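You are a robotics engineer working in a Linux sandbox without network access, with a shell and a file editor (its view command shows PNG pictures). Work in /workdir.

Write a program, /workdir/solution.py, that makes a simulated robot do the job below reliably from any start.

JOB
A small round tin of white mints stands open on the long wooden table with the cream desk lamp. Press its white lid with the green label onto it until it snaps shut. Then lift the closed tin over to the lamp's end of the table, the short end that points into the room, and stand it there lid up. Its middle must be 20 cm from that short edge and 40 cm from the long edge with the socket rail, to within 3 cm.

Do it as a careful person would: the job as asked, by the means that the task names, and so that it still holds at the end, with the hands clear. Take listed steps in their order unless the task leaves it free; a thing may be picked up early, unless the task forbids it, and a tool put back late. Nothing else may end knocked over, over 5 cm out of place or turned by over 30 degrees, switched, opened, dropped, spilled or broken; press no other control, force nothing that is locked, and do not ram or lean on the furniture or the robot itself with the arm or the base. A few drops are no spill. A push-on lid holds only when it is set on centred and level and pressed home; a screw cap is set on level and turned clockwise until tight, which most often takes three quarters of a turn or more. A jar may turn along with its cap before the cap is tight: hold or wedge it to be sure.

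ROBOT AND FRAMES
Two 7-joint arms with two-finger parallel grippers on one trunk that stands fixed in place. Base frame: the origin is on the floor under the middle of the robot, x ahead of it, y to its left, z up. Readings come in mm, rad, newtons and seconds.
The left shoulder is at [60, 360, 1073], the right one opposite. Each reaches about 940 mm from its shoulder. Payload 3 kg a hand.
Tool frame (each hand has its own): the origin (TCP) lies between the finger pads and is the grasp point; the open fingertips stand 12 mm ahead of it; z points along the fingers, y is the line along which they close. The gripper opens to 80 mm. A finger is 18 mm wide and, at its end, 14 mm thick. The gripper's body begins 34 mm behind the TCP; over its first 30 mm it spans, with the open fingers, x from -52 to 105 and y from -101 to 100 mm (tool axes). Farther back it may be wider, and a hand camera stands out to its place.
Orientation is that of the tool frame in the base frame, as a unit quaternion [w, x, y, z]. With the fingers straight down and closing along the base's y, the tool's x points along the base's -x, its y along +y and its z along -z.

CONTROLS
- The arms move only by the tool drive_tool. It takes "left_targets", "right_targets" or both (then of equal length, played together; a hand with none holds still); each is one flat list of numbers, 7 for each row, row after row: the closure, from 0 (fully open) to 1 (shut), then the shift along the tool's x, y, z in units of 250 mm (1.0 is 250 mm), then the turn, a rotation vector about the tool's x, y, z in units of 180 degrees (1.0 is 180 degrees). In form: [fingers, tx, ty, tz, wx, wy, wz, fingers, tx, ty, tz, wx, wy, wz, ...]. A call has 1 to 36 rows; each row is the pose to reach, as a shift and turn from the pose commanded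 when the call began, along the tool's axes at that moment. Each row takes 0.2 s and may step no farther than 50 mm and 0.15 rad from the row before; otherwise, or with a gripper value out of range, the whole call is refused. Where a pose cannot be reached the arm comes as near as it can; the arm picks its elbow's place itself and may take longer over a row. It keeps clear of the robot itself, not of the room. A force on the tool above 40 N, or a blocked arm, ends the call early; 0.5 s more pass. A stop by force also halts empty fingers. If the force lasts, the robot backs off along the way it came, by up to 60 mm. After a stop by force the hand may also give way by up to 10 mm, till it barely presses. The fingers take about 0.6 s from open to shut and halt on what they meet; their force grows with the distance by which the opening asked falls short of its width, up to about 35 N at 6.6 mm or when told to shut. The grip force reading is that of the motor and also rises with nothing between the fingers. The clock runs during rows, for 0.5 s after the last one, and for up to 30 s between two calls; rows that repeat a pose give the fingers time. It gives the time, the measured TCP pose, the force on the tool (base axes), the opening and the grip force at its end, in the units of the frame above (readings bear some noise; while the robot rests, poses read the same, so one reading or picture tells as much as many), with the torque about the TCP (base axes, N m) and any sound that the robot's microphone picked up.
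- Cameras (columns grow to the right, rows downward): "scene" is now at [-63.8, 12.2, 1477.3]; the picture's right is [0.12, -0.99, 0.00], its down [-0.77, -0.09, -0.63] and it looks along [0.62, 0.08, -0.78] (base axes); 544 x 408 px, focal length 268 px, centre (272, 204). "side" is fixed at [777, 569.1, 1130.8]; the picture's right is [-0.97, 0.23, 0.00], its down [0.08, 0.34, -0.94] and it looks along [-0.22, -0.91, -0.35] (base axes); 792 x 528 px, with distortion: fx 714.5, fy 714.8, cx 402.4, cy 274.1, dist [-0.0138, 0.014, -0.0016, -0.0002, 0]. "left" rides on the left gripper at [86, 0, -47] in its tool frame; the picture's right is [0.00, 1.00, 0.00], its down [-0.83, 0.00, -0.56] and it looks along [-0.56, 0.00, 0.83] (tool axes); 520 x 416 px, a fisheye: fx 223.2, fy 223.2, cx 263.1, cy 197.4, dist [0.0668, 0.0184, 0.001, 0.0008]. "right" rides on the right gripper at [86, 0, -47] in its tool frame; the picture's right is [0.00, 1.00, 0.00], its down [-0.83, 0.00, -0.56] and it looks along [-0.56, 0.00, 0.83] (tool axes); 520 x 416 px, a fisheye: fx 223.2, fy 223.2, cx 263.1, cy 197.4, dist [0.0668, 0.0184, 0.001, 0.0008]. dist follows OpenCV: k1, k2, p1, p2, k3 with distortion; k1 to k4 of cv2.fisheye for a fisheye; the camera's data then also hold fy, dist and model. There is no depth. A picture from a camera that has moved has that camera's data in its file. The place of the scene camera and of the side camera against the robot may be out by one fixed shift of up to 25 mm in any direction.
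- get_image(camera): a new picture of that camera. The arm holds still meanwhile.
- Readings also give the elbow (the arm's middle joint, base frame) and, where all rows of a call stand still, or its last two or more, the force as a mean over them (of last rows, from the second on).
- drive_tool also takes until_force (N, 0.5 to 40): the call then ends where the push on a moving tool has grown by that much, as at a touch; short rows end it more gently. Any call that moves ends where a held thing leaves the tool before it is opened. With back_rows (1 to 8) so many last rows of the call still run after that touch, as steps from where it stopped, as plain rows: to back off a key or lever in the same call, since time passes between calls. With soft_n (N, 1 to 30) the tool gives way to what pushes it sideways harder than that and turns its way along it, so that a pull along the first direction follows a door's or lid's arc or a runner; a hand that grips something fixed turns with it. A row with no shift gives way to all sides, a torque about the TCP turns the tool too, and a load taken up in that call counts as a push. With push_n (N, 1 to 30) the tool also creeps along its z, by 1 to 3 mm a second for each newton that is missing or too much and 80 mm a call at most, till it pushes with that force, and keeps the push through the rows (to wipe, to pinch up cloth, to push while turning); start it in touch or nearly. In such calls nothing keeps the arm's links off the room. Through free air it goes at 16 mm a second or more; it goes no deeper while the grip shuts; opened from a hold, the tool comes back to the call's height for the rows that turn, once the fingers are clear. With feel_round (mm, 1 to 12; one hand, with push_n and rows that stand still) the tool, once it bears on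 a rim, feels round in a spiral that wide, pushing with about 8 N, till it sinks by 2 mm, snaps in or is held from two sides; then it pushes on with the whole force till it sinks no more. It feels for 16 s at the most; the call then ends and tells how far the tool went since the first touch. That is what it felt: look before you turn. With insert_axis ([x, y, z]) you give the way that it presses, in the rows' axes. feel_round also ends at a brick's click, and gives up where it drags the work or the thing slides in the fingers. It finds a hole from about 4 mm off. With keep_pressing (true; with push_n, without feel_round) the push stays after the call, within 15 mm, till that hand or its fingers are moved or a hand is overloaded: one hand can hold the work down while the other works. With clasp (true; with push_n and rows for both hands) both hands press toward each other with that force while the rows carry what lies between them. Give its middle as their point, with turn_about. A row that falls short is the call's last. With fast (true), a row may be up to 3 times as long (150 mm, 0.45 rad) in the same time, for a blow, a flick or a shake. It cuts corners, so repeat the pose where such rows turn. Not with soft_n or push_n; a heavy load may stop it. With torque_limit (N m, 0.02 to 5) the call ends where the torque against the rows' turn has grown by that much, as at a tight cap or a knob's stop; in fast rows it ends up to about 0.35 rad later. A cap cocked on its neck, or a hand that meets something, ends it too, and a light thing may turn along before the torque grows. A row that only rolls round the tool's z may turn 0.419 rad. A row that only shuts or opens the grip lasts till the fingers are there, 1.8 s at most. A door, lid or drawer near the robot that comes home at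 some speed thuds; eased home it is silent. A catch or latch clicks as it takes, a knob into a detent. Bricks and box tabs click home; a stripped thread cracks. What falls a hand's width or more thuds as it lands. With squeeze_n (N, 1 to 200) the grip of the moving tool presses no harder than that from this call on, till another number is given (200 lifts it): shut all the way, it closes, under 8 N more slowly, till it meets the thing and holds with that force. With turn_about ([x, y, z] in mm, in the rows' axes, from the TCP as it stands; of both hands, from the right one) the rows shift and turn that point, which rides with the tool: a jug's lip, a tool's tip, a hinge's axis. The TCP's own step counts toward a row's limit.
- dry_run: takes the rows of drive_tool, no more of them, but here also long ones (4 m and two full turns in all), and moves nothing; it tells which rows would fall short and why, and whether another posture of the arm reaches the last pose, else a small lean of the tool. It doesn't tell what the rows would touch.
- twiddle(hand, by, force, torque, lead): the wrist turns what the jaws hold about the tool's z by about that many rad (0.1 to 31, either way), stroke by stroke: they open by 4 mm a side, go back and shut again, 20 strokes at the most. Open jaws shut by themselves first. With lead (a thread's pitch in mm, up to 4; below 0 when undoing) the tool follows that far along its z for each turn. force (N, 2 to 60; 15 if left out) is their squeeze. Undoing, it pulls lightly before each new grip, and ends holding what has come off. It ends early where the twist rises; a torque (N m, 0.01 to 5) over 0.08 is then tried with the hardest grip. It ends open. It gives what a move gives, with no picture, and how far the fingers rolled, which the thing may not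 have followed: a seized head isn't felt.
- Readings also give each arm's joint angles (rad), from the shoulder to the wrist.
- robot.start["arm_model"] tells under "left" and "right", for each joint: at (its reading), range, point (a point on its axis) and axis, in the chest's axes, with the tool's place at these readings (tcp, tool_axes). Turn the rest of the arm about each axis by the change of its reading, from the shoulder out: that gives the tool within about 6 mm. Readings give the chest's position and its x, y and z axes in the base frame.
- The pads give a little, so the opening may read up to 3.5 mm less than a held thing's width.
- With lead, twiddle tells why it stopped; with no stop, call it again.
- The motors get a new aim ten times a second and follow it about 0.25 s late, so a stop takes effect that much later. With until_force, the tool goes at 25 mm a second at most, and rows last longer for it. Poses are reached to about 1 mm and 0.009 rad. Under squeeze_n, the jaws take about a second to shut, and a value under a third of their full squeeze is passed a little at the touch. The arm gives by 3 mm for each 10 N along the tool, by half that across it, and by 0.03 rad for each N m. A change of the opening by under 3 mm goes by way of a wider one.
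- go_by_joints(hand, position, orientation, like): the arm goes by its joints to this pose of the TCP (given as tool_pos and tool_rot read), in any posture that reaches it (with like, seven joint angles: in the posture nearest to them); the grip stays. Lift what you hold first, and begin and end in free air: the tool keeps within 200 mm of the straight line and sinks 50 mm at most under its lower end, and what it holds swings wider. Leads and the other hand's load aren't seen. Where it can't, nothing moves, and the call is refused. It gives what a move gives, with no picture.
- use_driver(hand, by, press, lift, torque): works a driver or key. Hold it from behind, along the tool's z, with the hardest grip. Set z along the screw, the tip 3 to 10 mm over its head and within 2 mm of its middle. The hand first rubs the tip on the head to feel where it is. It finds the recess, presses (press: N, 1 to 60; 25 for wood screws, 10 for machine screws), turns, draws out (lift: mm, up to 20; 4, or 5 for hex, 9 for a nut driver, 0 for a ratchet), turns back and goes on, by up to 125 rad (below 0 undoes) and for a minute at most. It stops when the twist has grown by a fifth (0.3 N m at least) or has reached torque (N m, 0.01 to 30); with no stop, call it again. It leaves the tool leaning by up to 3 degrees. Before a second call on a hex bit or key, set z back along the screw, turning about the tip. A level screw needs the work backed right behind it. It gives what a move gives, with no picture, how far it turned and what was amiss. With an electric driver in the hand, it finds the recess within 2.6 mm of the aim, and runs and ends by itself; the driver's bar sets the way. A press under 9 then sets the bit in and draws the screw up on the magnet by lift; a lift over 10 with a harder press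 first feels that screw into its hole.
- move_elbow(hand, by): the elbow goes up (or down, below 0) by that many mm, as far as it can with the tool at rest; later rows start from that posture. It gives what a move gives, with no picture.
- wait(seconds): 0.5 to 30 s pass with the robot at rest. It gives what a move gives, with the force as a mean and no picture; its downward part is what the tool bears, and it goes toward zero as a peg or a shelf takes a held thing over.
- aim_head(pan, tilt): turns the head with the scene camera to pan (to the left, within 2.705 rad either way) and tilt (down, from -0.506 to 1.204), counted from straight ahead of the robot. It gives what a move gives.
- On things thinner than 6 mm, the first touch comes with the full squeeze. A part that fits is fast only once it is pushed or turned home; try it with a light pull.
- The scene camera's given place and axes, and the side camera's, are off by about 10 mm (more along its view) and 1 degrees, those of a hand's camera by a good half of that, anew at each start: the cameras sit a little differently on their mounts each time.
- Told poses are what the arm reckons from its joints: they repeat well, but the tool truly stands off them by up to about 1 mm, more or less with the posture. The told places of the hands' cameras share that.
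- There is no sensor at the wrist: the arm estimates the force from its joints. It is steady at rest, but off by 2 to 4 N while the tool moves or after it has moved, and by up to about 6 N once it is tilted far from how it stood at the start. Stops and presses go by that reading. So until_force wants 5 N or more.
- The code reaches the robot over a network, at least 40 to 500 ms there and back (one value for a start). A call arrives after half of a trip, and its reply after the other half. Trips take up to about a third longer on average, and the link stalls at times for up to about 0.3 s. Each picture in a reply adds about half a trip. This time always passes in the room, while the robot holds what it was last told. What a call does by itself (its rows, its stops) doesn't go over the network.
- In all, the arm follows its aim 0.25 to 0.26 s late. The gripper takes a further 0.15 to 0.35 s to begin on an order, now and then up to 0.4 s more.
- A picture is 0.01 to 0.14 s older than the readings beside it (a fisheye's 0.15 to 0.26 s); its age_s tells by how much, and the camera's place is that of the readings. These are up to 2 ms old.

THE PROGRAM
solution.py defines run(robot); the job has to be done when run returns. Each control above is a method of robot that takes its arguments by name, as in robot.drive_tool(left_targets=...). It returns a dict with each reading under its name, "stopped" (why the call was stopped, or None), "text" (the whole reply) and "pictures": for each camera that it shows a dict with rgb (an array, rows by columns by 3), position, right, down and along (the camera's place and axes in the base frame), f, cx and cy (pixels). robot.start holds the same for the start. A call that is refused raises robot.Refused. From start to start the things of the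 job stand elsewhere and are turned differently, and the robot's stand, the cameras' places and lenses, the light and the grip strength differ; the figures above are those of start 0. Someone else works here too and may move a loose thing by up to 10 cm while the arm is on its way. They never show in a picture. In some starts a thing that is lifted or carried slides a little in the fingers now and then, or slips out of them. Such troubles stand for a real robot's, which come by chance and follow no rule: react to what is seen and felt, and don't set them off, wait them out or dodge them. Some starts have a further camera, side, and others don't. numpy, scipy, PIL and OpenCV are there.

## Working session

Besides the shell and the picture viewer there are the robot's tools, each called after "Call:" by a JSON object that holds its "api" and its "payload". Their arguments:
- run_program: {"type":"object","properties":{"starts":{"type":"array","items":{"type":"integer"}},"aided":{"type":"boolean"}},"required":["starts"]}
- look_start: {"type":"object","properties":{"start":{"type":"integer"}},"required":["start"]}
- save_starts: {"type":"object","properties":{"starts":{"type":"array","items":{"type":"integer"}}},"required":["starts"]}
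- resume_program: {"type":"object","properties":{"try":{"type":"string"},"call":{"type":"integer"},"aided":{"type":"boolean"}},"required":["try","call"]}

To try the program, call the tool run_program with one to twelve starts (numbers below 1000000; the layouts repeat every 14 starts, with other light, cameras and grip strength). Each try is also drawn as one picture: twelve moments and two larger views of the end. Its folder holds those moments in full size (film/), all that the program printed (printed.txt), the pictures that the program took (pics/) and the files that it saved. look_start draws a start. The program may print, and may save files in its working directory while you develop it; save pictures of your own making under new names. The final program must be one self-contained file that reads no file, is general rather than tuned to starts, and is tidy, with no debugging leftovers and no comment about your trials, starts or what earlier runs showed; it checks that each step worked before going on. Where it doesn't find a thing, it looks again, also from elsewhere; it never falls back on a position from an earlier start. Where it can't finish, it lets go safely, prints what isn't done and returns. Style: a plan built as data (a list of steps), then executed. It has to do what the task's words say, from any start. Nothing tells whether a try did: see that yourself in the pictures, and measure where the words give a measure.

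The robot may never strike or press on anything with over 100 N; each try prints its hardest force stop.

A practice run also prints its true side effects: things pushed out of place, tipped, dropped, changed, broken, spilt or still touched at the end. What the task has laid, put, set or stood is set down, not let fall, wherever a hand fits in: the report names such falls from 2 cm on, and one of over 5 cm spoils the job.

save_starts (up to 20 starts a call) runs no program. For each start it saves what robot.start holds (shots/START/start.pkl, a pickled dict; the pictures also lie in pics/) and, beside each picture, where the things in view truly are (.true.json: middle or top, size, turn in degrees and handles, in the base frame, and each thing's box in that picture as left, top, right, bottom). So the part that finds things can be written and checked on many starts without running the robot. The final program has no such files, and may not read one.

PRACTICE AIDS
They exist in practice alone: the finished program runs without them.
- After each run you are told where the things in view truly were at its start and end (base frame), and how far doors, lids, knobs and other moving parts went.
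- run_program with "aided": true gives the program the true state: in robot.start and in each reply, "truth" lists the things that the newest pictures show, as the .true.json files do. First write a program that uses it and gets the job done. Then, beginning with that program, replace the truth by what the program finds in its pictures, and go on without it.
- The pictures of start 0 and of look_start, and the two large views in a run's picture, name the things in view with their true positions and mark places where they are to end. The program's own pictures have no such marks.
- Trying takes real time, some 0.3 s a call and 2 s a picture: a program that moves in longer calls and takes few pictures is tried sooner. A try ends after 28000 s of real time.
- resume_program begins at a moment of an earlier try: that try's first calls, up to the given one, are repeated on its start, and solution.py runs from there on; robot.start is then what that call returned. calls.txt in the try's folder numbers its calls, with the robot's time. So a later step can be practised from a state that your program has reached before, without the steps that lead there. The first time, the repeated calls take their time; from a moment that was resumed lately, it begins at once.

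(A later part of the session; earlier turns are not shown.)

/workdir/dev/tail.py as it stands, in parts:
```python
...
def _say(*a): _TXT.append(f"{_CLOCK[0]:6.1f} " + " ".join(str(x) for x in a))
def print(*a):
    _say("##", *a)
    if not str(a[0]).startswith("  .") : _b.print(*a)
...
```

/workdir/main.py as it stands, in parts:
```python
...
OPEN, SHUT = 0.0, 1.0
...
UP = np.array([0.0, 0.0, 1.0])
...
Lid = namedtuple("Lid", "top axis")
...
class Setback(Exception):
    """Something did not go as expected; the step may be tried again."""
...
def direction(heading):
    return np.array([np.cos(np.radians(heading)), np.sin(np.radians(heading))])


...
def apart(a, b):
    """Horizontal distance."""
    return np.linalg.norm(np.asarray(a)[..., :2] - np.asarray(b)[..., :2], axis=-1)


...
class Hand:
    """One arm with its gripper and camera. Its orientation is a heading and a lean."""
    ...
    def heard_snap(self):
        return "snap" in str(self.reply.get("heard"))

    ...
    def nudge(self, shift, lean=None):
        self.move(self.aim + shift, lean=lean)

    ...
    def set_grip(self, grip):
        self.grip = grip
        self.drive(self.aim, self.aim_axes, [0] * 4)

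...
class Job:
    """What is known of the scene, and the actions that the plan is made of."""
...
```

```bash
cd /workdir; sed -n 1,520p main.py
```

```text
"""Press the lid onto the mint tin, then stand the tin at the lamp's end of the table.

Lengths are in mm and angles in degrees, in the robot's base frame. The hand
cameras do all the looking; each is first calibrated on the table's grain.
"""
from collections import namedtuple
from functools import cached_property, partial

import cv2
import numpy as np
from scipy.ndimage import gaussian_filter1d, map_coordinates
from scipy.optimize import least_squares
from scipy.spatial.transform import Rotation

# The job
FROM_SHORT_EDGE, FROM_RAIL_EDGE = 200.0, 400.0
PLACE_TOLERANCE = 10.0

# The things
DESK_HEIGHT = 750.0          # only a first guess: each camera measures it
TIN_RADIUS, TIN_FOOT_RADIUS, TIN_HEIGHT = 34.0, 33.3, 19.5
LID_RADIUS, LID_HEIGHT, LABEL_RADIUS = 37.0, 7.0, 27.0
CLOSED_HEIGHT = 22.7
LABEL_BLEED = 0.33           # pixels by which the white round the label seems to eat into it
RAIL_OVERHANG = 10.0         # the rail's face hides this much of the table's top

# The hands
OPEN, SHUT = 0.0, 1.0
TIP_AHEAD, TIP_HALF_WIDTH = 12.0, 9.0
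EASY_LEAN, MOST_LEAN = 12, 23
TRAVEL_HEIGHT = 130.0        # of an empty hand above the table
CARRY_HEIGHT = 38.0          # of a held thing's underside above the table
SETTING_GAP = 9.0            # of the lid above the tin's rim while they are lined up
TOUCH_FORCE = 6.0
PRESS_FORCES = (20.0, 28.0, 35.0)

UP = np.array([0.0, 0.0, 1.0])
EDGE_RANGE = 850.0           # how far off a camera still makes out the table's edges
CELL = 4.0
GRID = np.stack(np.meshgrid(np.arange(150, 1250, CELL), np.arange(-650, 750, CELL)), -1)

Lid = namedtuple("Lid", "top axis")
Step = namedtuple("Step", "name action done attempts")


class Setback(Exception):
    """Something did not go as expected; the step may be tried again."""


# ---------------------------------------------------------------- geometry

def unit(v):
    return v / np.linalg.norm(v, axis=-1, keepdims=True)


def direction(heading):
    return np.array([np.cos(np.radians(heading)), np.sin(np.radians(heading))])


def bearing(v):
    return np.degrees(np.arctan2(v[1], v[0]))


def apart(a, b):
    """Horizontal distance."""
    return np.linalg.norm(np.asarray(a)[..., :2] - np.asarray(b)[..., :2], axis=-1)


def at_height(xy, z):
    xy = np.asarray(xy, float)[..., :2]
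    return np.concatenate([xy, np.full(xy.shape[:-1] + (1,), float(z))], -1)


def tilt(axis):
    return np.degrees(np.arccos(min(axis[2], 1.0)))


def spokes(axis, count=90):
    """Unit vectors all round an upright axis."""
    first = unit(np.cross([0.0, 1.0, 0.0], axis))
    angle = np.arange(count) * 2 * np.pi / count
    return np.outer(np.cos(angle), first) + np.outer(np.sin(angle), np.cross(axis, first))


def tool_axes(heading, lean):
    """Fingers down and leaning toward `heading`, with the camera behind them."""
    return Rotation.from_euler("ZY", [heading, 180.0 - lean], degrees=True).as_matrix()


def heading_and_lean(axes):
    return bearing(axes[:, 1]) - 90, -np.degrees(np.arcsin(axes[2, 0]))


def tip_drop(lean):
    """How far the lowest corner of a fingertip lies below the TCP."""
    return TIP_AHEAD * np.cos(np.radians(lean)) + TIP_HALF_WIDTH * abs(np.sin(np.radians(lean)))


# ---------------------------------------------------------------- pictures

class View:
    """A picture of a hand's fisheye camera, with the hand's pose when it was taken."""

    def __init__(self, picture, tcp, axes, opening, mount):
        self.rgb = np.asarray(picture["rgb"], np.float32)
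        self.focal = np.array([picture["f"], picture.get("fy", picture["f"])])
        self.centre = np.array([picture["cx"], picture["cy"]])
        self.lens = np.r_[np.asarray(picture["dist"])[::-1], 1.0]
        told = np.column_stack([picture["right"], picture["down"], picture["along"]])
        self.told_axes = Rotation.from_matrix(told).as_matrix()
        self.told_place = np.array(picture["position"], float)
        self.tcp, self.tool, self.opening = tcp, axes, opening
        self.remount(mount)

    def remount(self, mount):
        """Correct the told camera pose by a turn (rad) and a shift, in the camera's axes."""
        self.axes = self.told_axes @ Rotation.from_rotvec(mount[:3]).as_matrix()
        self.place = self.told_place + self.told_axes @ mount[3:]

    def project(self, points):
        local = (points - self.place) @ self.axes
        off = np.maximum(np.hypot(local[..., 0], local[..., 1]), 1e-9)
        angle = np.arctan2(off, local[..., 2])
        scale = angle * np.polyval(self.lens, angle ** 2) / off
        return local[..., :2] * scale[..., None] * self.focal + self.centre

    def rays(self, pixels):
        """Unit rays in the camera's axes."""
        flat = (pixels - self.centre) / self.focal
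        bent = np.maximum(np.linalg.norm(flat, axis=-1, keepdims=True), 1e-9)
        angle = bent
        for _ in range(12):
            angle = bent / np.polyval(self.lens, angle ** 2)
        return np.concatenate([flat * np.sin(angle) / bent, np.cos(angle)], -1)

    def hit(self, rays, point, normal=UP):
        """Where rays meet the plane through `point`."""
        rays = rays @ self.axes.T
        return self.place + rays * ((point - self.place) @ normal / (rays @ normal))[..., None]

    def clear(self, lid=None):
        """Mask of the pixels that neither the gripper nor the given lid hides."""
        height, width = self.rgb.shape[:2]
        pixels = np.stack(np.meshgrid(np.arange(width), np.arange(height)), -1)
        rays = self.rays(pixels) @ (self.tool.T @ self.axes).T
        mask = (apart(pixels, self.centre) < 255) & (rays[..., 2] > -0.36 * rays[..., 0])
        mask = np.pad(mask[3:-3, 3:-3], 3).astype(np.uint8)
        finger = np.array([[x, self.opening / 2 + y, z] for x in (-10, 10)
                           for y, z in ((-1, 13), (16, 13), (-1, -12), (28, -40), (5, -40))])
        bodies = [self.tcp + (finger * [1, side, 1]) @ self.tool.T for side in (-1, 1)]
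        if lid is not None:
            rim = lid.top + (LID_RADIUS + 2) * spokes(lid.axis, 36)
            bodies.append(np.vstack([rim + lid.axis, rim - (LID_HEIGHT + 2) * lid.axis]))
        for body in bodies:
            cv2.fillConvexPoly(mask, cv2.convexHull(self.project(body).astype(np.int32)), 0)
        return mask

    def sample(self, image, points):
        """Values of a one-channel image where the points show."""
        return read_pixels(image, self.project(points))

    def sees(self, points, within):
        near = np.linalg.norm(points - self.place, axis=-1) < within
        return near & (self.sample(self.clear(), points) > 0.99)

    @cached_property
    def wood(self):
        """1 where the colour is that of wood."""
        smooth = cv2.GaussianBlur(self.rgb, (0, 0), 1.5) + 4
        return (smooth[..., 1] < 0.75 * smooth[..., 0]).astype(np.float32)

    @cached_property
    def green(self):
        """Above 0 on the label, about 0 on white, well below on wood."""
        red, green, _ = cv2.split(cv2.GaussianBlur(self.rgb, (0, 0), 0.7))
        return (green - red) / (green + red + 20)

    @cached_property
    def pale(self):
        """High on the white tin, low on wood."""
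        return self.rgb[..., 2] - 0.5 * self.rgb[..., 0]

    @cached_property
    def brightness(self):
        return np.log(self.rgb[..., 0] + self.rgb[..., 1] + 20)

    @cached_property
    def rough_wood(self):
        """Near 1 on the table's coarse grain, near 0 on the smooth floor and all else."""
        grain = np.abs(band_pass(self.brightness, 1.0, 4.0))
        grain = cv2.medianBlur(np.clip(grain * 1000, 0, 255).astype(np.uint8), 13) * self.wood
        usual = np.percentile(grain[self.wood > 0], 80) if self.wood.any() else 1.0
        return np.clip(2.5 * grain / max(usual, 1.0) - 0.75, 0, 1).astype(np.float32)


def read_pixels(image, pixels):
    return map_coordinates(image, [pixels[..., 1], pixels[..., 0]], order=1, output=np.float32)


def band_pass(image, fine, coarse):
    return cv2.GaussianBlur(image, (0, 0), fine) - cv2.GaussianBlur(image, (0, 0), coarse)


# ---------------------------------------------------------------- camera calibration

def peak_of(scores):
    """Place (column, row) of a clear inner maximum, to a fraction of a pixel, or None."""
    _, best, _, (u, v) = cv2.minMaxLoc(scores)
    if best < 0.6 or min(u, v) == 0 or max(u, v) == len(scores) - 1:
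        return None
    near = scores[v - 1:v + 2, u - 1:u + 2]
    slope = np.array([near[1, 2] - near[1, 0], near[2, 1] - near[0, 1]]) / 2
    cross = (near[2, 2] + near[0, 0] - near[0, 2] - near[2, 0]) / 4
    bend = np.array([[near[1, 2] + near[1, 0] - 2 * best, cross],
                     [cross, near[2, 1] + near[0, 1] - 2 * best]])
    if np.linalg.det(bend) < 1e-6:
        return None
    shift = -np.linalg.solve(bend, slope)
    return np.array([u, v]) + shift if np.abs(shift).max() < 1.5 else None


def match_grain(views, middle, search, half=200, patch=16):
    """Rays of pairs of views that meet the same patch of the table round `middle`."""
    steps = np.arange(-half, half)
    plane = at_height(np.stack(np.meshgrid(steps, steps), -1), 0) + middle
    maps = []
    for view in views:
        seen = view.sees(plane, 1.7 * (view.place[2] - middle[2])).astype(np.uint8)
        maps.append((band_pass(view.sample(view.brightness, plane), 0.8, 5),
                     cv2.erode(seen, np.ones((2 * patch + 1,) * 2))))
    wide = patch + search
    spots = range(wide, 2 * half - wide, 22)
    pairs = []
    for j, (second, second_seen) in enumerate(maps):
        for i, (first, first_seen) in enumerate(maps[:j]):
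            found = []
            for u, v in ((u, v) for u in spots for v in spots
                         if first_seen[v, u] and second_seen[v, u]):
                peak = peak_of(cv2.matchTemplate(
                    second[v - wide:v + wide + 1, u - wide:u + wide + 1],
                    first[v - patch:v + patch + 1, u - patch:u + patch + 1],
                    cv2.TM_CCOEFF_NORMED))
                if peak is not None:
                    found.append([plane[v, u], plane[v, u] + at_height(peak - search, 0)])
            if found:
                found = np.array(found)
                pairs.append((i, j, views[i].rays(views[i].project(found[:, 0])),
                              views[j].rays(views[j].project(found[:, 1]))))
    return pairs


def calibrate_mount(views, spot):
    """The camera's mounting error and the table's height, from views of one spot."""
    # Unknowns: the mount (6), the table's height, and a small pose error of each view (6 each).
    spread = np.r_[[0.02] * 3, [10.0] * 3, 30.0, ([0.0006] * 3 + [0.25] * 3) * len(views)]

    def gaps(scaled, pairs):
        x = scaled * spread
        for view, error in zip(views, x[7:].reshape(-1, 6)):
            view.remount(x[:6] + error)
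        table = (DESK_HEIGHT + x[6]) * UP
        return np.concatenate([(views[i].hit(a, table) - views[j].hit(b, table))[:, :2]
                               for i, j, a, b in pairs])

    scaled = np.zeros(len(spread))
    for search, scales in ((30, (20, 6, 2)), (6, (2, 0.6)), (3, (0.5, 0.4))):
        pairs = match_grain(views, at_height(spot, DESK_HEIGHT + scaled[6] * spread[6]), search)
        if len(pairs) < len(views):
            raise Setback("the table's grain does not match between the pictures")
        for scale in scales:
            weight = 1 / np.hypot(scale, np.linalg.norm(gaps(scaled, pairs), axis=1, keepdims=True))
            scaled = least_squares(lambda s: np.r_[(gaps(s, pairs) * weight).ravel(), s],
                                   scaled, max_nfev=4).x
        good = np.linalg.norm(gaps(scaled, pairs), axis=1) < 1.0
    if good.sum() < 80 or good.mean() < 0.6:
        raise Setback("the camera's calibration does not fit its pictures")
    x = scaled * spread
    return x[:6], DESK_HEIGHT + x[6]


# ---------------------------------------------------------------- the table

class Table:
    """The table's end: `across` runs from the near corner along the short edge to the rail,
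    `inward` along the front edge."""

    def __init__(self, heading, front, short):
        self.heading = heading
        self.across, self.inward = direction(heading), direction(heading - 90)
        self.corner = front * self.across + short * self.inward

    def point(self, across, inward):
        return (self.corner + np.multiply.outer(across, self.across)
                + np.multiply.outer(inward, self.inward))

    def coordinates(self, xy):
        offset = xy[..., :2] - self.corner
        return offset @ self.across, offset @ self.inward


def strongest_rise(distances, values, strip=10):
    """Where `values` step up most along `distances`, and by how much in all."""
    cells = np.round((distances - distances.min()) / CELL).astype(int)
    kernel = np.r_[np.ones(strip), 0, -np.ones(strip)]
    rise = np.convolve(np.bincount(cells, values), kernel, "same")
    return distances.min() + CELL * rise.argmax(), rise.max()


def rough_wood_map(views, z):
    """Grid points in view, and for each a value from -0.5 (not table) to 0.5 (table)."""
    plane = at_height(GRID, z)
    seen = np.array([view.sees(plane, EDGE_RANGE) for view in views])
    wood = np.array([view.sample(view.rough_wood, plane) for view in views])
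    known = seen.any(0)
    return GRID[known], (wood * seen).sum(0)[known] / seen.sum(0)[known] - 0.5


def find_corner(views, z):
    """The table's near corner, roughly."""
    points, wood = rough_wood_map(views, z)
    options = []
    for heading in np.arange(-20.0, 110.0):
        (front, first), (short, second) = (strongest_rise(points @ direction(h), wood)
                                           for h in (heading, heading - 90))
        options.append((min(first, second), first + second, Table(heading, front, short)))
    weaker, _, table = max(options, key=lambda option: option[1])
    if weaker < 150:
        raise Setback("no table corner in sight")
    return table


def refine_edge(views, z, start, end, inside, leeway=30, turns=np.arange(-3, 3.1, 0.25)):
    """A point on the table's edge near the line start-end, and the turn of that line."""
    along = np.arange(-0.5, 0.5, 3 / apart(start, end))[:, None] * apart(start, end)
    middle, offsets = (start + end) / 2, np.arange(-leeway - 25, leeway + 26)
    strip = at_height(middle + along[..., None] * unit(end - start) + offsets[:, None] * inside, z)
    rise = np.zeros(strip.shape[:2])
    for view in views:
        step = gaussian_filter1d(view.sample(-view.pale, strip), 3, axis=1, order=1)
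        rise += np.clip(step, -4, 4) * view.sees(strip, EDGE_RANGE).all(1, keepdims=True)
    hand = np.sign(unit(end - start) @ [inside[1], -inside[0]])
    rows = np.broadcast_to(np.arange(len(along))[:, None], (len(along), 2 * leeway + 1))
    scores = np.array([
        map_coordinates(rise, [rows, np.arange(25, 2 * leeway + 26)
                               + hand * along * np.tan(np.radians(turn))], order=1).sum(0)
        for turn in turns])
    turn, offset = np.unravel_index(scores.argmax(), scores.shape)
    if scores.max() < 15 or offset in (0, 2 * leeway):
        raise Setback("an edge of the table is not plain to see")
    return middle + (offset - leeway) * inside, turns[turn]


def measure_table(views, z):
    """The table's end, and its width from the front edge to the edge with the rail."""
    rough = find_corner(views, z)
    on_front, front_turn = refine_edge(views, z, rough.point(0, 0), rough.point(0, 550), rough.across)
    on_short, short_turn = refine_edge(views, z, rough.point(0, 0), rough.point(750, 0), rough.inward)
    if abs(front_turn - short_turn) > 2:
        raise Setback("the table's edges do not come out square")
    heading = rough.heading + (front_turn + short_turn) / 2
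    table = Table(heading, on_front @ direction(heading), on_short @ direction(heading - 90))
    points, wood = rough_wood_map(views, z)
    across, inward = table.coordinates(points)
    end = (inward > 0) & (inward < 350) & (across > FROM_RAIL_EDGE)
    if not end.any():
        raise Setback("the edge with the rail is not in sight")
    width = -strongest_rise(-across[end], wood[end])[0]
    on_rear, _ = refine_edge(views, z, table.point(width, 0), table.point(width, 350),
                             -table.across, leeway=40, turns=[0.0])
    return table, table.coordinates(on_rear)[0] + RAIL_OVERHANG


# ---------------------------------------------------------------- the lid and the tin

def cross_lines(view, image, outline, offsets):
    """Short lines in the picture across an outline: their middles, directions and values."""
    points, outward, tangent = outline
    pixels = view.project(points)
    along = unit(view.project(points + 0.1 * tangent) - pixels)
    normal = along[:, ::-1] * [1, -1]
    normal *= np.sign(((view.project(points + 0.1 * outward) - pixels) * normal).sum(1))[:, None]
    lines = pixels[:, None] + np.asarray(offsets)[:, None] * normal[:, None]
    return pixels, normal, sum(read_pixels(image, lines + k * along[:, None]) for k in (-1, 0, 1)) / 3


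def trace_edges(view, image, outline, reach):
    """The steepest fall of `image` across an outline, within `reach` pixels of each point."""
    offsets = np.arange(-reach - 3, reach + 3.1, 0.25)
    pixels, normal, values = cross_lines(view, image, outline, offsets)
    fall = -4 * gaussian_filter1d(values, 3, axis=1, order=1, mode="nearest")
    best = 12 + fall[:, 12:-12].argmax(1)
    before, peak, after = (fall[np.arange(len(best)), best + k] for k in (-1, 0, 1))
    found = (peak > 2.0) & (peak >= np.maximum(before, after))
    offset = offsets[best] + 0.125 * (before - after) / np.minimum(before - 2 * peak + after, -1e-6)
    return pixels + offset[:, None] * normal, normal, found


def fit_outline(view, image, clear, outline, guess, spread, bleed=0.0):
    """Fit outline(x) to the edges; gives x, and which points are in view and on an edge."""
    x = guess
    for reach in (4.0, 2.0, 1.5):
        edge, normal, found = trace_edges(view, image, outline(x), reach)
        seen = view.sample(clear, outline(x)[0]) > 0.99
        found &= seen

        def misses(x):
            return ((view.project(outline(x)[0]) - edge) * normal).sum(1) - bleed

        x = least_squares(lambda x: np.r_[misses(x)[found], 0.3 * (x - guess) / spread], x,
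                          loss="cauchy", f_scale=reach / 4).x
    return x, seen, found & (np.abs(misses(x)) < 0.8)


def label_outline(x):
    """Points, outward and tangent of a label with the middle x[:3] and the slopes x[3:]."""
    axis = unit(np.r_[x[3:], 1.0])
    outward = spokes(axis)
    return x[:3] + LABEL_RADIUS * outward, outward, np.cross(axis, outward)


def guess_label(view, border, z):
    """Middle and slopes of a label with the given border pixels, or None."""
    rays = view.rays(border)
    if (rays @ view.axes[2]).max() > -0.05:
        return None
    flat = view.hit(rays, z * UP)
    middle = (flat.min(0) + flat.max(0)) / 2
    guess = view.place + (middle - view.place) * LABEL_RADIUS / apart(flat, middle).mean()
    if not -60 < guess[2] - z < 160:
        return None

    def off_circle(x):
        on_lid = view.hit(rays, x[:3], unit(np.r_[x[3:], 1.0]))
        return np.r_[np.linalg.norm(on_lid - x[:3], axis=1) - LABEL_RADIUS, x[3:]]

    return least_squares(off_circle, np.r_[guess, 0, 0], loss="soft_l1", max_nfev=30).x


def fit_label(view, clear, guess, z):
    """The lid whose label lies near `guess`, or None if there is no such label."""
    red = view.rgb[..., 0]
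    x, seen, good = fit_outline(view, -red, clear, label_outline, guess,
                                np.array([10, 10, 10, 0.2, 0.2]), LABEL_BLEED)
    if good.sum() < max(50, 0.8 * seen.sum()):
        return None
    points, outward, _ = label_outline(x)
    (ring_red, ring_green), (label_red, label_green) = (
        [np.median(view.sample(image, points + k * outward)[seen]) for image in (red, view.green)]
        for k in (4.5, -2.5))
    lid = Lid(x[:3], unit(np.r_[x[3:], 1.0]))
    sight = view.place - lid.top
    slack = 0.03 * np.linalg.norm(sight)
    coloured = ring_red > 1.15 * label_red and -0.12 < ring_green < label_green - 0.04
    plain = view.focal[0] * LABEL_RADIUS * (sight @ lid.axis) / (sight @ sight) > 8
    borne = -slack < lid.top[2] - z < 32 + slack or np.linalg.norm(lid.top - view.tcp) < 30
    return lid if coloured and plain and borne and tilt(lid.axis) < 50 else None


def find_lid(view, z, expected=None):
    """The lid, by its round green label on white, or None."""
    clear = view.clear()
    lid = None if expected is None else fit_label(
        view, clear, np.r_[expected.top, expected.axis[:2] / expected.axis[2]], z)
    if lid is not None:
        return lid
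    _, green, blue = cv2.split(cv2.GaussianBlur(view.rgb, (0, 0), 0.7))
    for level in (0.07, 0.03, 0.0, 0.12, -0.03):
        mask = ((view.green > level) & (green > 0.92 * blue)).astype(np.uint8) & clear
        mask = cv2.morphologyEx(mask, cv2.MORPH_CLOSE, np.ones((3, 3)))
        blobs = cv2.findContours(mask, cv2.RETR_EXTERNAL, cv2.CHAIN_APPROX_NONE)[0]
        for hull in sorted(map(cv2.convexHull, blobs), key=cv2.contourArea, reverse=True)[:8]:
            if cv2.contourArea(hull) > 120 and len(hull) >= 8:
                guess = guess_label(view, hull[:, 0].astype(float), z)
                lid = None if guess is None else fit_label(view, clear, guess, z)
                if lid is not None:
                    return lid
    return None


def tin_outline(view, foot):
    """The tin's outline as seen from the camera: offsets from its foot, outward, tangent."""
    outward = spokes(UP)
    sight = at_height(view.place - foot, 0)
    height = np.where(outward @ sight > TIN_RADIUS, 0.0, TIN_HEIGHT)
    tangent = np.cross(UP, outward)
    cosine = TIN_RADIUS / max(np.linalg.norm(sight), 1e-6)
    if cosine < 0.75:
        for side in (-1, 1):
            flank = cosine * unit(sight) + side * np.sqrt(1 - cosine ** 2) * np.cross(UP, unit(sight))
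            outward = np.vstack([outward, np.tile(flank, (8, 1))])
            tangent = np.vstack([tangent, np.tile(UP, (8, 1))])
            height = np.r_[height, np.linspace(0.1, 0.9, 8) * TIN_HEIGHT]
    radius = np.where(height > 0, TIN_RADIUS, TIN_FOOT_RADIUS)
    return radius[:, None] * outward + np.outer(height, UP), outward, tangent


def fit_tin(view, clear, guess, least_points, leeway=15):
    """The foot of a tin that stands near `guess`, or None."""
    offsets, outward, _ = tin_outline(view, guess)
    steps = np.arange(-leeway, leeway + 1, 1.5)
    feet = guess + at_height(np.stack(np.meshgrid(steps, steps), -1).reshape(-1, 2), 0)
    points = feet[:, None] + offsets
    gap = 0.6 + np.linalg.norm(guess - view.place) / 150
    step = view.sample(view.pale, points - gap * outward) - view.sample(view.pale, points + gap * outward)
    guess = feet[(np.clip(step, -25, 25) * view.sample(clear, points)).sum(1).argmax()]
    offsets, outward, tangent = tin_outline(view, guess)

    def outline(xy):
        return at_height(xy, guess[2]) + offsets, outward, tangent

    xy, seen, good = fit_outline(view, view.pale, clear, outline, guess[:2], 10.0)
    if good.sum() < max(least_points, 0.6 * seen.sum()):
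        return None
    deep, inside, outside, far = cross_lines(view, view.pale, outline(xy), (-5, -2, 2, 5))[2][seen].T
    sharp = np.median(inside - outside) > max(14, 0.55 * np.median(deep - far))
    return at_height(xy, guess[2]) if sharp else None


def find_tin(view, z, lid, table, expected=None):
    """The foot of the tin, a white round thing on the wood, or None."""
```

```bash
cd /workdir; sed -n 520,1106p main.py
```

```text
    """The foot of the tin, a white round thing on the wood, or None."""
    clear = view.clear(lid)
    foot = None if expected is None else fit_tin(view, clear, at_height(expected, z), 20)
    if foot is not None:
        return foot
    plane = at_height(GRID, z + TIN_HEIGHT / 2)
    seen = view.sample(clear, plane) * (np.linalg.norm(plane - view.place, axis=-1) < 520)
    white = ((0.5 - view.sample(view.wood, plane)) * seen).astype(np.float32)
    radius = CELL * np.hypot(*np.mgrid[-14:15, -14:15])
    disc, ring = radius < TIN_RADIUS - 4, (radius > TIN_RADIUS + 8) & (radius < TIN_RADIUS + 22)
    score = cv2.filter2D(white, -1, disc / disc.sum() - ring / ring.sum())
    score *= np.minimum(*table.coordinates(GRID)) > 0
    peaks = np.argwhere((score > 0.3) & (score == cv2.dilate(score, np.ones((9, 9)))))
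    for peak in sorted(map(tuple, peaks), key=lambda peak: -score[peak])[:4]:
        foot = fit_tin(view, clear, at_height(GRID[peak], z), 50, 18)
        if foot is not None:
            return foot
    return None


# ---------------------------------------------------------------- the hands

class Hand:
    """One arm with its gripper and camera. Its orientation is a heading and a lean."""

    def __init__(self, robot, name):
        self.robot, self.name = robot, name
        self.side = 1 if name == "left" else -1
        self.reply = robot.start
        self.aim, self.aim_axes = self.position, self.axes
        self.grip = OPEN
        self.parked = False
        self.mount, self.table_z = np.zeros(6), DESK_HEIGHT
        self.calibrated = False
        self.views = []
        model = robot.start["arm_model"][name]
        joints = np.array(model["point"])
        self.shoulder = joints[0] + robot.start["chest position"]
        self.span = (np.linalg.norm(joints[3] - joints[0])
                     + np.linalg.norm(joints[4] - joints[3]) - 7.0)
        wrist = np.array(model["tcp"]) - joints[4]
        self.wrist_back = abs(wrist @ model["axis"][6])
        self.wrist_aside = np.sqrt(wrist @ wrist - self.wrist_back ** 2)

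    @property
    def position(self):
        return np.array(self.reply[f"{self.name}_tool_pos"], float)

    @property
    def axes(self):
        return Rotation.from_quat(np.roll(self.reply[f"{self.name}_tool_rot"], -1)).as_matrix()

    @property
    def heading(self):
        return heading_and_lean(self.aim_axes)[0]

    @property
    def lean(self):
        return heading_and_lean(self.aim_axes)[1]

    @property
    def opening(self):
        return self.reply[f"{self.name}_opening"]

    @property
    def holding(self):
        return self.grip == SHUT and self.opening > 2 * TIN_RADIUS - 12

    @property
    def heard_snap(self):
        return "snap" in str(self.reply.get("heard"))

    def facing(self, xy):
        """The heading from the shoulder to a place."""
        return bearing(xy[:2] - self.shoulder[:2])

    def reaches(self, xy, heading, lean):
        """Whether the fingertips get down to the table there."""
        fingers = tool_axes(heading, lean)[:, 2]
        tcp = at_height(xy, self.table_z + tip_drop(lean))
        back = self.shoulder - (tcp - self.wrist_back * fingers)
        aside = np.linalg.norm(np.cross(back, fingers)) - self.wrist_aside
        return np.hypot(aside, back @ fingers) <= self.span

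    def least_lean(self, *places):
        """The least lean that reaches all the places; infinite if none does."""
        return next((lean for lean in range(MOST_LEAN + 1)
                     if all(self.reaches(xy, self.facing(xy), lean) for xy in places)), np.inf)

    def drive(self, position, axes, shares, **options):
        """Go the given shares of the straight way to a pose, one row each; gives any stop."""
        start, start_axes = self.aim, self.aim_axes
        way = position - start
        turn = Rotation.from_matrix(start_axes.T @ axes).as_rotvec()
        step = np.r_[start_axes.T @ way / 250, turn / np.pi]
        rows = [float(value) for share in shares for value in (self.grip, *(share * step))]
        self.reply = self.robot.drive_tool(**{f"{self.name}_targets": rows}, **options)
        self.parked = False
        stopped = self.reply["stopped"]
        if not stopped:
            self.aim, self.aim_axes = position, axes
        elif "on the row's line" in stopped and np.linalg.norm(turn) < 0.01 < np.linalg.norm(way):
            self.aim = start + unit(way) * ((self.position - start) @ unit(way))
        else:
            self.aim, self.aim_axes = self.position, self.axes
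        if stopped and "left the tool" in stopped:
            raise Setback("the thing slipped out of the fingers")
        return stopped

    def move(self, position, heading=None, lean=None):
        """Go through free air, starting and ending gently."""
        axes = tool_axes(self.heading if heading is None else heading,
                         self.lean if lean is None else lean)
        angle = Rotation.from_matrix(self.aim_axes.T @ axes).magnitude()
        pace = 28 if self.grip == SHUT else 48
        count = int(1.6 * max(np.linalg.norm(position - self.aim) / pace, angle / 0.14)) + 2
        if count > 36:
            half = Rotation.from_matrix([self.aim_axes, axes]).mean().as_matrix()
            self.move((self.aim + position) / 2, *heading_and_lean(half))
            self.move(position, *heading_and_lean(axes))
            return
        stopped = self.drive(position, axes, (1 - np.cos(np.linspace(0, np.pi, count + 1)[1:])) / 2)
        if stopped:
            raise Setback(f"the {self.name} hand was stopped: {stopped}")
        if np.linalg.norm(self.position - position) > 8:
            raise Setback(f"the {self.name} hand fell short of its aim")

    def nudge(self, shift, lean=None):
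        self.move(self.aim + shift, lean=lean)

    def rise_to(self, height):
        """Go straight up till the TCP is at least that high above the table."""
        if self.aim[2] < self.table_z + height - 15:
            self.move(at_height(self.aim, self.table_z + height))

    def travel(self, position, heading, lean=0.0):
        """Go somewhere with an empty hand, clear above the things on the table."""
        if apart(self.aim, position) > 60 or abs(heading - self.heading) > 20:
            self.rise_to(TRAVEL_HEIGHT)
            if position[2] < self.table_z + TRAVEL_HEIGHT - 25:
                self.move(at_height(position, self.table_z + TRAVEL_HEIGHT), heading, lean)
        self.move(position, heading, lean)

    def park(self):
        if not self.parked:
            self.travel(np.array([470.0, self.side * 390.0, DESK_HEIGHT + 250]), 0.0)
            self.parked = True

    def lower(self, depth, pace, force=TOUCH_FORCE):
        """Go straight down by `pace` a row; true if that ends at a touch."""
        while depth > 0.5:
            leg = min(depth, 36 * pace)
            shares = np.linspace(0, 1, min(int(np.ceil(leg / pace)), 36) + 1)[1:]
            if self.drive(self.aim - leg * UP, self.aim_axes, shares, until_force=force):
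                return True
            depth -= leg
        return False

    def set_grip(self, grip):
        self.grip = grip
        self.drive(self.aim, self.aim_axes, [0] * 4)

    def look(self):
        self.reply = self.robot.wait(seconds=0.5)
        picture = self.robot.get_image(camera=self.name)["pictures"][self.name]
        return View(picture, self.position, self.axes, self.opening, self.mount)


# ---------------------------------------------------------------- the job

class Job:
    """What is known of the scene, and the actions that the plan is made of."""

    def __init__(self, robot):
        self.left, self.right = self.hands = Hand(robot, "left"), Hand(robot, "right")
        self.table = self.goal = None
        self.lid = self.tin = None
        self.in_hand = None      # the held lid, in the tool's frame
        self.closed = False
        self.clutter = np.ones(GRID.shape[:2], np.float32)

    def use(self, hand):
        """Get the other hand out of the way."""
        (self.right if hand is self.left else self.left).park()
        return hand

    @property
    def height(self):
        """How far the underside of what a grip on the lid lifts lies below the lid's top."""
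        return CLOSED_HEIGHT if self.closed else LID_HEIGHT

    # Looking

    def note_clutter(self, view, z):
        plane = at_height(GRID, z)
        seen = view.sees(plane, 450)
        self.clutter[seen] += 0.65 * (1 - view.sample(view.wood, plane) - self.clutter)[seen]
        self.clutter[np.minimum(*self.table.coordinates(GRID)) < 0] = 0

    def observe(self, hand):
        """Take a picture and note where the lid and the tin are; gives those that it shows."""
        view = hand.look()
        expected = self.lid
        if hand.holding:
            expected = Lid(view.tcp + view.tool @ self.in_hand.top, view.tool @ self.in_hand.axis)
        else:
            self.note_clutter(view, hand.table_z)
        lid = find_lid(view, hand.table_z, expected)
        tin = find_tin(view, hand.table_z, lid, self.table, self.tin)
        if tin is not None:
            self.tin = tin
        if lid is not None:
            self.lid = lid
            if not hand.holding and np.linalg.norm(lid.top - view.place) < 330:
                if not self.lid_on_tin(hand):
                    self.closed = False
                elif tin is None:
                    self.tin = at_height(lid.top, hand.table_z)
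        return lid, tin

    def lid_on_tin(self, hand):
        return self.lid.top[2] - hand.table_z > CLOSED_HEIGHT - 4

    def find_table(self, attempt):
        """Look down from both hands, from higher up and farther back each time."""
        for hand in self.hands:
            hand.rise_to(230)
        for hand in self.hands:
            hand.move(np.array([520.0 - 50 * attempt, hand.side * 190.0,
                                DESK_HEIGHT + 290 + 40 * attempt]), -hand.side * 15.0, 0.0)
        for hand in self.hands:
            hand.views.append(hand.look())
        self.table = find_corner(self.left.views + self.right.views, DESK_HEIGHT)

    def calibrate(self, hand, attempt):
        """See one spot of the table from several sides, and work out how the camera sits."""
        self.use(hand)
        spot = self.table.point(220 + 25 * attempt, 230 - 30 * attempt)
        heading = hand.facing(spot)
        views = []
        for turn, lean, ahead, height in ((0, 0, 0, 230), (55, 0, 0, 130), (0, 20, 40, 130),
                                          (-55, 0, 0, 130), (0, -18, -50, 110)):
            hand.travel(at_height(spot + ahead * direction(heading), hand.table_z + height),
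                        heading + turn, lean)
            views.append(hand.look())
        hand.mount, hand.table_z = calibrate_mount(views, spot - 20 * direction(heading))
        hand.views += views
        for view in hand.views:
            view.remount(hand.mount)
            self.note_clutter(view, hand.table_z)
        hand.calibrated = True

    def measure_goal(self, attempt):
        """Look along the short edge toward the rail, and measure from those two edges."""
        hand = self.use(self.left)
        spot = self.table.point(350 - 40 * attempt, 110 - 30 * attempt)
        hand.travel(at_height(spot, hand.table_z + 290), self.table.heading - 5 * attempt, 20.0)
        hand.views.append(hand.look())
        table, width = measure_table(hand.views, hand.table_z)
        if not 600 < width < 1000:
            raise Setback("the table's end does not measure as a short edge")
        self.table, self.goal = table, table.point(width - FROM_RAIL_EDGE, FROM_SHORT_EDGE)
        print(f"  the tin is to stand at {self.goal.round()}")

    def search(self, attempt):
        """Look over the table from one place after another till tin and lid are both found."""
        for across, inward in ((200, 250), (150, 480), (310, 250), (130, 130), (300, 400), (80, 350)):
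            xy = self.table.point(across - 15 * attempt, inward + 30 * attempt)
            hand = min(self.hands, key=lambda hand: apart(xy, hand.shoulder) + 60 * hand.parked)
            heading = hand.facing(xy)
            xy = hand.shoulder[:2] + min(apart(xy, hand.shoulder), 740) * direction(heading)
            self.use(hand).travel(at_height(xy, hand.table_z + 190 - 25 * attempt),
                                  heading + (0, 25, -25)[attempt % 3], 8.0)
            self.observe(hand)
            if self.things_known():
                return
        raise Setback(f"the {'lid' if self.lid is None else 'tin'} is not to be seen")

    def things_known(self):
        return self.lid is not None and self.tin is not None

    # Choosing

    def choose_heading(self, hand, xy, lean, slope=(0.0, 0.0)):
        """A heading at which the gripper has room, and closes across a tilted lid's slope."""
        fingers = [[x, side * y] for x in (-12, 0, 12) for y in (48, 54, 60) for side in (-1, 1)]
        body = [[x, side * y] for x in (-25, 0, 25) for y in (85, 105) for side in (-1, 1)]
        camera = [[x, y] for x in (-80, -100, -120) for y in (-20, 0, 20)]
        parts = ((fingers, 1.0), (body, 0.2), (camera, float(lean > EASY_LEAN)))

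        def cost(heading):
            plan = np.array([direction(heading), direction(heading + 90)])
            crowding = sum(
                weight * read_pixels(self.clutter, (xy[:2] + part @ plan - GRID[0, 0]) / CELL).mean()
                for part, weight in parts)
            return crowding + 5 * abs(slope @ plan[1]) + 0.004 * abs(heading - hand.facing(xy))

        headings = [h for h in hand.facing(xy) + np.arange(-80, 81, 10) if hand.reaches(xy, h, lean)]
        if not headings:
            raise Setback(f"the {hand.name} hand does not reach there as it leans")
        return min(headings, key=cost)

    def free_spot(self, near, reachers, avoid=()):
        """The bare spot of the table nearest to `near` that all (hand, lean) pairs reach."""
        disc = (CELL * np.hypot(*np.mgrid[-16:17, -16:17]) < 64).astype(np.float32)
        cost = 1500 * cv2.filter2D(self.clutter, -1, disc / disc.sum()) + apart(GRID, near)
        cost[np.minimum(*self.table.coordinates(GRID)) < 110] = np.inf
        for xy in avoid:
            cost[apart(GRID, xy) < 130] = np.inf
        cost, spots = cost[::3, ::3].ravel(), GRID[::3, ::3].reshape(-1, 2)
        for xy in spots[np.argsort(cost)[:np.isfinite(cost).sum()]]:
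            if all(hand.reaches(xy + 30 * direction(hand.facing(xy)), hand.facing(xy), lean)
                   for hand, lean in reachers):
                return xy
        raise Setback("no free spot within reach")

    def obstacles(self):
        """What a lid that is set down has to keep away from."""
        return [] if self.closed or self.tin is None else [self.tin]

    def choose_carrier(self, source, target):
        """Hand and lean for a carry, and a spot to hand over at if the other hand must go on."""
        def best(*places):
            return min(self.hands, key=lambda hand: (
                hand.least_lean(*places), max(apart(xy, hand.shoulder) for xy in places)))

        hand, first, second = best(source, target), best(source), best(target)
        relayed = max(first.least_lean(source), second.least_lean(target))
        if not np.isfinite(relayed):
            raise Setback("neither hand reaches that far")
        if hand.least_lean(source, target) <= max(EASY_LEAN, relayed + 5):
            return hand, hand.least_lean(source, target), None
        spot = self.free_spot((source[:2] + target[:2]) / 2, [(first, 0), (second, 0)],
                              self.obstacles())
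        return first, first.least_lean(source), spot

    # Handling

    def hover_over_lid(self, hand, lean):
        """Centre the open fingers just above the lid; false if the lid is now somewhere else."""
        lean = min(lean + 2, MOST_LEAN) if lean else 0
        heading = self.choose_heading(hand, self.lid.top, lean, self.lid.axis[:2])
        for gap in (60, 12):
            aimed = self.lid
            hand.travel(aimed.top + (gap + tip_drop(lean)) * UP, heading, lean)
            lid, _ = self.observe(hand)
            if lid is None:
                raise Setback("the lid is not where it was")
            if apart(lid.top, aimed.top) > gap / 2 or np.linalg.norm(lid.axis - aimed.axis) > 0.15:
                return False
        return True

    def pick_up(self, hand):
        """Grip the lid below the fingers by its rim and lift it; see if the tin comes along."""
        top, on_tin = self.lid.top, self.lid_on_tin(hand)
        tips = max(top[2] - (13.0 if self.closed else LID_HEIGHT + 1.0), hand.table_z + 4)
        hand.nudge(at_height(top - hand.position, -6))
        if hand.lower(hand.position[2] - tip_drop(hand.lean) - tips, 1.5):
            raise Setback("a finger met something on the way down")
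        if top[2] - hand.table_z < LID_HEIGHT + 3.5:
            if not hand.lower(10, 0.6):
                raise Setback("the fingers did not find the table")
            hand.nudge(0.8 * UP)
        hand.set_grip(SHUT)
        if not hand.holding:
            raise Setback("the fingers closed on nothing")
        self.in_hand = Lid((top - hand.position) @ hand.axes, self.lid.axis @ hand.axes)
        hand.nudge((CARRY_HEIGHT - 4) * UP)
        _, tin = self.held_lid(hand)
        self.closed = on_tin and (tin is None or apart(tin, top) > 2 * TIN_RADIUS)

    def held_lid(self, hand):
        """Look again with the lid in hand; gives the lid and, if it shows, the tin on the table."""
        lid, tin = self.observe(hand)
        if not hand.holding or lid is None or np.linalg.norm(lid.top - hand.position) > 30:
            raise Setback("the lid is not to be seen in the fingers")
        self.in_hand = Lid((lid.top - hand.position) @ hand.axes, lid.axis @ hand.axes)
        return lid, tin

    def carry(self, hand, xy):
        """Bring the middle of the held lid over a place, low above the things on the table."""
        heading = self.choose_heading(hand, xy, hand.lean)
        offset = tool_axes(heading, hand.lean) @ self.in_hand.top
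        target = at_height(xy, hand.table_z + CARRY_HEIGHT + self.height) - offset
        if abs(target[2] - hand.aim[2]) > 6:
            hand.move(at_height(hand.aim, target[2]))
        hand.move(target, heading)

    def level(self, hand, lid):
        """The lean that levels the held lid, and the lid's top from the TCP at that lean."""
        slope = np.degrees(np.arcsin(lid.axis[:2] @ direction(hand.heading)))
        lean = np.clip(hand.lean + (slope if abs(slope) > 1 else 0), -15, MOST_LEAN + 2)
        turn = tool_axes(hand.heading, lean) @ tool_axes(hand.heading, hand.lean).T
        return lean, turn @ (lid.top - hand.position)

    def put_down(self, hand, xy):
        """Carry the held thing to a place, lower it till the table bears it, and let go."""
        self.carry(hand, xy)
        lid, _ = self.held_lid(hand)
        lean, offset = self.level(hand, lid)
        if hand.reaches(hand.aim, hand.heading, lean):
            hand.nudge(at_height(xy, lid.top[2]) - offset - hand.position, lean)
        gap = lid.top[2] - hand.table_z - self.height
        before = hand.position[2]
        touched = hand.lower(gap - 7, 3) or hand.lower(15 + self.height - LID_HEIGHT, 0.8)
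        if not touched or before - hand.position[2] < gap - 12:
            raise Setback("the thing did not come to rest on the table")
        self.let_go(hand)

    def let_go(self, hand):
        """Open, rise, and see where the lid now lies."""
        self.lid = Lid(hand.position + hand.axes @ self.in_hand.top, UP)
        hand.set_grip(OPEN)
        hand.nudge(55 * UP)
        self.lid = self.observe(hand)[0]

    def line_up(self, hand):
        """Hold the lid level and centred just above the open tin."""
        for _ in range(8):
            lid, tin = self.held_lid(hand)
            if tin is None:
                self.tin = None
                raise Setback("the tin is not where it was")
            miss = tin + (TIN_HEIGHT + SETTING_GAP + LID_HEIGHT) * UP - lid.top
            print(f"  .miss {miss.round(1)} tilted {tilt(lid.axis):.1f}")
            if apart(lid.top, tin) < 0.7 and abs(miss[2]) < 2 and tilt(lid.axis) < 2:
                return
            if apart(lid.top, tin) > 20:
                self.carry(hand, tin)
                continue
            lean, offset = self.level(hand, lid)
            target = lid.top + miss - offset
            if not hand.reaches(target[:2] - 6 * direction(hand.heading), hand.heading, lean):
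                raise Setback("the lid sits askew in the fingers")
            hand.nudge(target - hand.position, lean)
        if np.linalg.norm(miss) > 2 or tilt(lid.axis) > 3:
            raise Setback("the lid does not line up with the tin")

    def press_home(self, hand):
        """Set the lid on the tin and press, harder each time, till it snaps; true if it did."""
        seat = hand.position[2] - (self.lid.top[2] - hand.table_z - CLOSED_HEIGHT)
        touched = hand.lower(hand.position[2] - seat + 8, 1.0)
        if hand.heard_snap:
            return True
        if not touched or hand.position[2] > seat + 6:
            return False
        lid, _ = self.held_lid(hand)
        print(f"  .seated {(lid.top - self.tin).round(1)} tilted {tilt(lid.axis):.1f}")
        if tilt(lid.axis) > 3 or apart(lid.top, self.tin) > 3:
            return False
        rest = hand.aim
        for force in PRESS_FORCES:
            hand.lower(30, 1.5, force)
            if hand.heard_snap:
                return True
            hand.move(rest)
        return False

    def fetch_lid(self, target):
        """Pick up the lid, and a tin that is fast on it, with a hand that gets it to target()."""
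        for _ in range(6):
            hand, lean, relay = self.choose_carrier(self.lid.top, target())
            if not self.hover_over_lid(self.use(hand), lean):
                continue
            closed = self.closed
            self.pick_up(hand)
            if closed != self.closed:
                raise Setback("the tin came up with the lid" if self.closed else "the lid is loose")
            if relay is None:
                return hand
            self.put_down(hand, relay)
            if self.lid is None:
                break
        raise Setback("the lid could not be picked up")

    def close_tin(self, attempt):
        hand = self.fetch_lid(lambda: self.tin)
        self.carry(hand, self.tin)
        for _ in range(3):
            self.line_up(hand)
            if self.press_home(hand):
                self.closed = True
                self.let_go(hand)
                return
            hand.nudge((CARRY_HEIGHT - 12) * UP)
            if self.held_lid(hand)[1] is None:
                break
        raise Setback("the lid was not heard to snap shut")

    def place_tin(self, attempt):
        hand = self.fetch_lid(lambda: self.goal)
        if not self.closed:
            raise Setback("the lid is off the tin again")
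        self.put_down(hand, self.goal)

    def tin_placed(self):
        return (self.closed and self.lid is not None and tilt(self.lid.axis) < 6
                and apart(self.lid.top, self.goal) < PLACE_TOLERANCE)

    def withdraw(self, attempt):
        """Look once more from higher up, and take both hands away."""
        hand = min(self.hands, key=lambda hand: apart(hand.aim, self.goal))
        heading = hand.facing(self.goal)
        xy = self.goal - (50 + 25 * attempt) * direction(heading)
        self.use(hand).travel(at_height(xy, hand.table_z + TRAVEL_HEIGHT), heading)
        self.lid = self.observe(hand)[0]
        if self.tin_placed():
            hand.park()

    def hands_clear(self):
        return all(hand.parked for hand in self.hands)

    def free_hand(self, hand):
        """Set what the hand holds down on a bare spot; if that fails, right where it is."""
        tried = []
        while hand.holding and len(tried) < 2:
            tried.append(self.free_spot(hand.aim, [(hand, max(hand.lean, 0))],
                                        self.obstacles() + tried))
            try:
                self.put_down(hand, tried[-1])
            except Setback as setback:
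                print(f"  setback: {setback}")
        if hand.holding:
            hand.lower(70, 1.5)
            self.let_go(hand)

    def recover(self):
        """After a setback: set down what is held, draw the hand up and look afresh."""
        for hand in self.hands:
            if hand.calibrated and not hand.parked:
                self.free_hand(hand)
                hand.rise_to(70)
                hand.set_grip(OPEN)
                hand.rise_to(TRAVEL_HEIGHT)
                self.lid = self.observe(hand)[0]


# ---------------------------------------------------------------- the plan

def make_plan(job):
    return [
        Step("find the table", job.find_table, lambda: job.table is not None, 3),
        Step("calibrate the left camera", partial(job.calibrate, job.left),
             lambda: job.left.calibrated, 3),
        Step("measure where the tin is to stand", job.measure_goal, lambda: job.goal is not None, 3),
        Step("calibrate the right camera", partial(job.calibrate, job.right),
             lambda: job.right.calibrated, 3),
        Step("find the tin and its lid", job.search, job.things_known, 3),
        Step("press the lid onto the tin till it snaps", job.close_tin, lambda: job.closed, 8),
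        Step("stand the closed tin at the lamp's end", job.place_tin, job.tin_placed, 8),
        Step("take the hands clear", job.withdraw, job.hands_clear, 4),
    ]


def execute(plan, recover, troubles):
    """Always work on the first step whose check fails; gives the steps that stay undone."""
    failures = dict.fromkeys((step.name for step in plan), 0)
    for _ in range(40):
        step = next((step for step in plan if not step.done()), None)
        if step is None or failures[step.name] >= step.attempts:
            break
        print(step.name)
        try:
            step.action(failures[step.name])
        except troubles as trouble:
            print(f"  setback: {trouble}")
            try:
                recover()
            except troubles as trouble:
                print(f"  setback while recovering: {trouble}")
        failures[step.name] += not step.done()
    return [step for step in plan if not step.done()]


def run(robot):
    job = Job(robot)
    troubles = (Setback, robot.Refused)
    undone = execute(make_plan(job), job.recover, troubles)
    if not undone:
        print(f"done: the closed tin stands {apart(job.lid.top, job.goal):.0f} mm from its place")
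        return
    for hand in job.hands:
        try:
            hand.park()
        except troubles as trouble:
            print(f"  the {hand.name} hand stays where it is: {trouble}")
    print("not done: " + "; ".join(step.name for step in undone))
```

```bash
cd /workdir; ls runs | tail -40; grep -h "left the tool" runs/*/debug.txt | head; ls runs/$(ls runs | tail -1); grep -n "left the tool" runs/*/debug.txt | cut -c1-80
```

```text
002_start1
003_start1
004_start1
005_start0
005_start12
005_start3
005_start9
006_start1
007_start0
007_start10
007_start12
007_start2
007_start3
007_start6
007_start9
008_start10
008_start11
008_start12
008_start13
008_start14
008_start2
008_start4
008_start5
008_start7
008_start8
009_start12
009_start14
009_start15
009_start17
009_start21
009_start23
009_start26
009_start5
  92.7 r 24 g 1.0 {} [729.8, -175.1, 803.4] F [0.0, 0.6, 0.8] o 0.0 stopped in row 10 (right hand): the held thing left the tool; the commanded pose is now th 
 109.3 r 14 g 1.0 {} [680.2, -89.0, 801.8] F [0.5, 0.4, 0.6] o 0.0 stopped in row 14 (right hand): the held thing left the tool; the commanded pose is now th 
calls.txt
debug.txt
film
film.png
log.pkl
pics
printed.txt
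solution.py
runs/006_start1/debug.txt:43:  92.7 r 24 g 1.0 {} [729.8, -175.1, 803.4] F [0.0,
runs/007_start9/debug.txt:42: 109.3 r 14 g 1.0 {} [680.2, -89.0, 801.8] F [0.5, 
```

```bash
cd /workdir; cat > dev/faults.py <<'EOF'


# ======== fault injection (development only) ========
_LAYOUTS = np.array([(672,-257),(516,-1),(576,37),(670,-83),(568,6),(575,29),(553,-138),(585,-43),(595,-49),(788,57),(745,-49),(661,-43),(819,27),(655,40)])
_FAULTS = FAULTTABLE
_STATE = dict(fault=None, fired=0)
def _fault(name):
    f = _STATE["fault"]
    return f if f and f[0] == name else None
def _once(name, times=1):
    f = _fault(name)
    if f and _STATE["fired"] < times:
        _STATE["fired"] += 1; _say("!!!! FAULT", f); return f
def _drop(hand):
    hand.set_grip(OPEN); hand.nudge(22 * UP); hand.set_grip(SHUT)
    raise Setback("the thing slipped out of the fingers")
_hover = Job.hover_over_lid
def _hover2(self, hand, lean):
    f = _once("closed_moved") if self.closed else _once("lid_moved")
    if f:
        self.lid = Lid(self.lid.top + np.r_[f[1], 0], self.lid.axis)
        if self.closed: self.tin = self.tin + np.r_[f[1], 0]
    ok = _hover(self, hand, lean)
    f = ok and not self.closed and _once("askew")
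    if f:
        self.lid = Lid(self.lid.top + np.r_[f[1] * direction(hand.heading), 0], self.lid.axis)
    return ok
Job.hover_over_lid = _hover2
_carry = Job.carry
def _carry2(self, hand, xy):
    if not self.closed and xy is self.tin:
        f = _once("tin_moved")
        if f: xy = self.tin = self.tin + np.r_[f[1], 0]
        f = _once("drop_near_tin")
        if f:
            _carry(self, hand, xy + np.r_[f[1], 0]); hand.nudge(f[2] * UP); _drop(hand)
    if self.closed and _fault("tin_slip"):
        f = _once("tin_slip", 2)
        if f:
            _carry(self, hand, hand.aim[:2] + f[1] * (xy[:2] - hand.aim[:2])); _drop(hand)
    return _carry(self, hand, xy)
Job.carry = _carry2
_heard = Hand.heard_snap.fget
Hand.heard_snap = property(lambda self: _heard(self) and not _fault("deaf"))
_press = Job.press_home
def _press2(self, hand):
    f = _once("off_centre")
    if f: hand.nudge(np.r_[f[1], 0])
    return _press(self, hand)
Job.press_home = _press2
_run_spy = run
def run(robot):
    tin = [t for t in robot.start["truth"] if t["name"] == "mint tin"]
    k = int(np.argmin(apart(_LAYOUTS, np.array(tin[0]["centre"])))) if tin else -1
    _STATE["fault"] = _FAULTS.get(k)
    print("layout", k, "fault", _STATE["fault"])
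    _run_spy(robot)
EOF
cat > dev/buildf.sh <<'EOF'
#!/bin/bash
cd /workdir; (cat main.py dev/tail.py; sed "s/FAULTTABLE/$1/" dev/faults.py) > solution.py; python3 -c "import solution" && echo built
EOF
chmod +x dev/buildf.sh
dev/buildf.sh '{2: ("lid_moved", (70, -70)), 3: ("tin_moved", (-95, 20)), 4: ("tin_slip", 0.5), 5: ("drop_near_tin", (14, 0), 0), 7: ("deaf",), 8: ("drop_near_tin", (0, 48), 0), 11: ("tin_moved", (90, 40)), 13: ("off_centre", (3.5, 2)), 6: ("askew", 10), 10: ("closed_moved", (-70, 70))}'
```

```text
built
```

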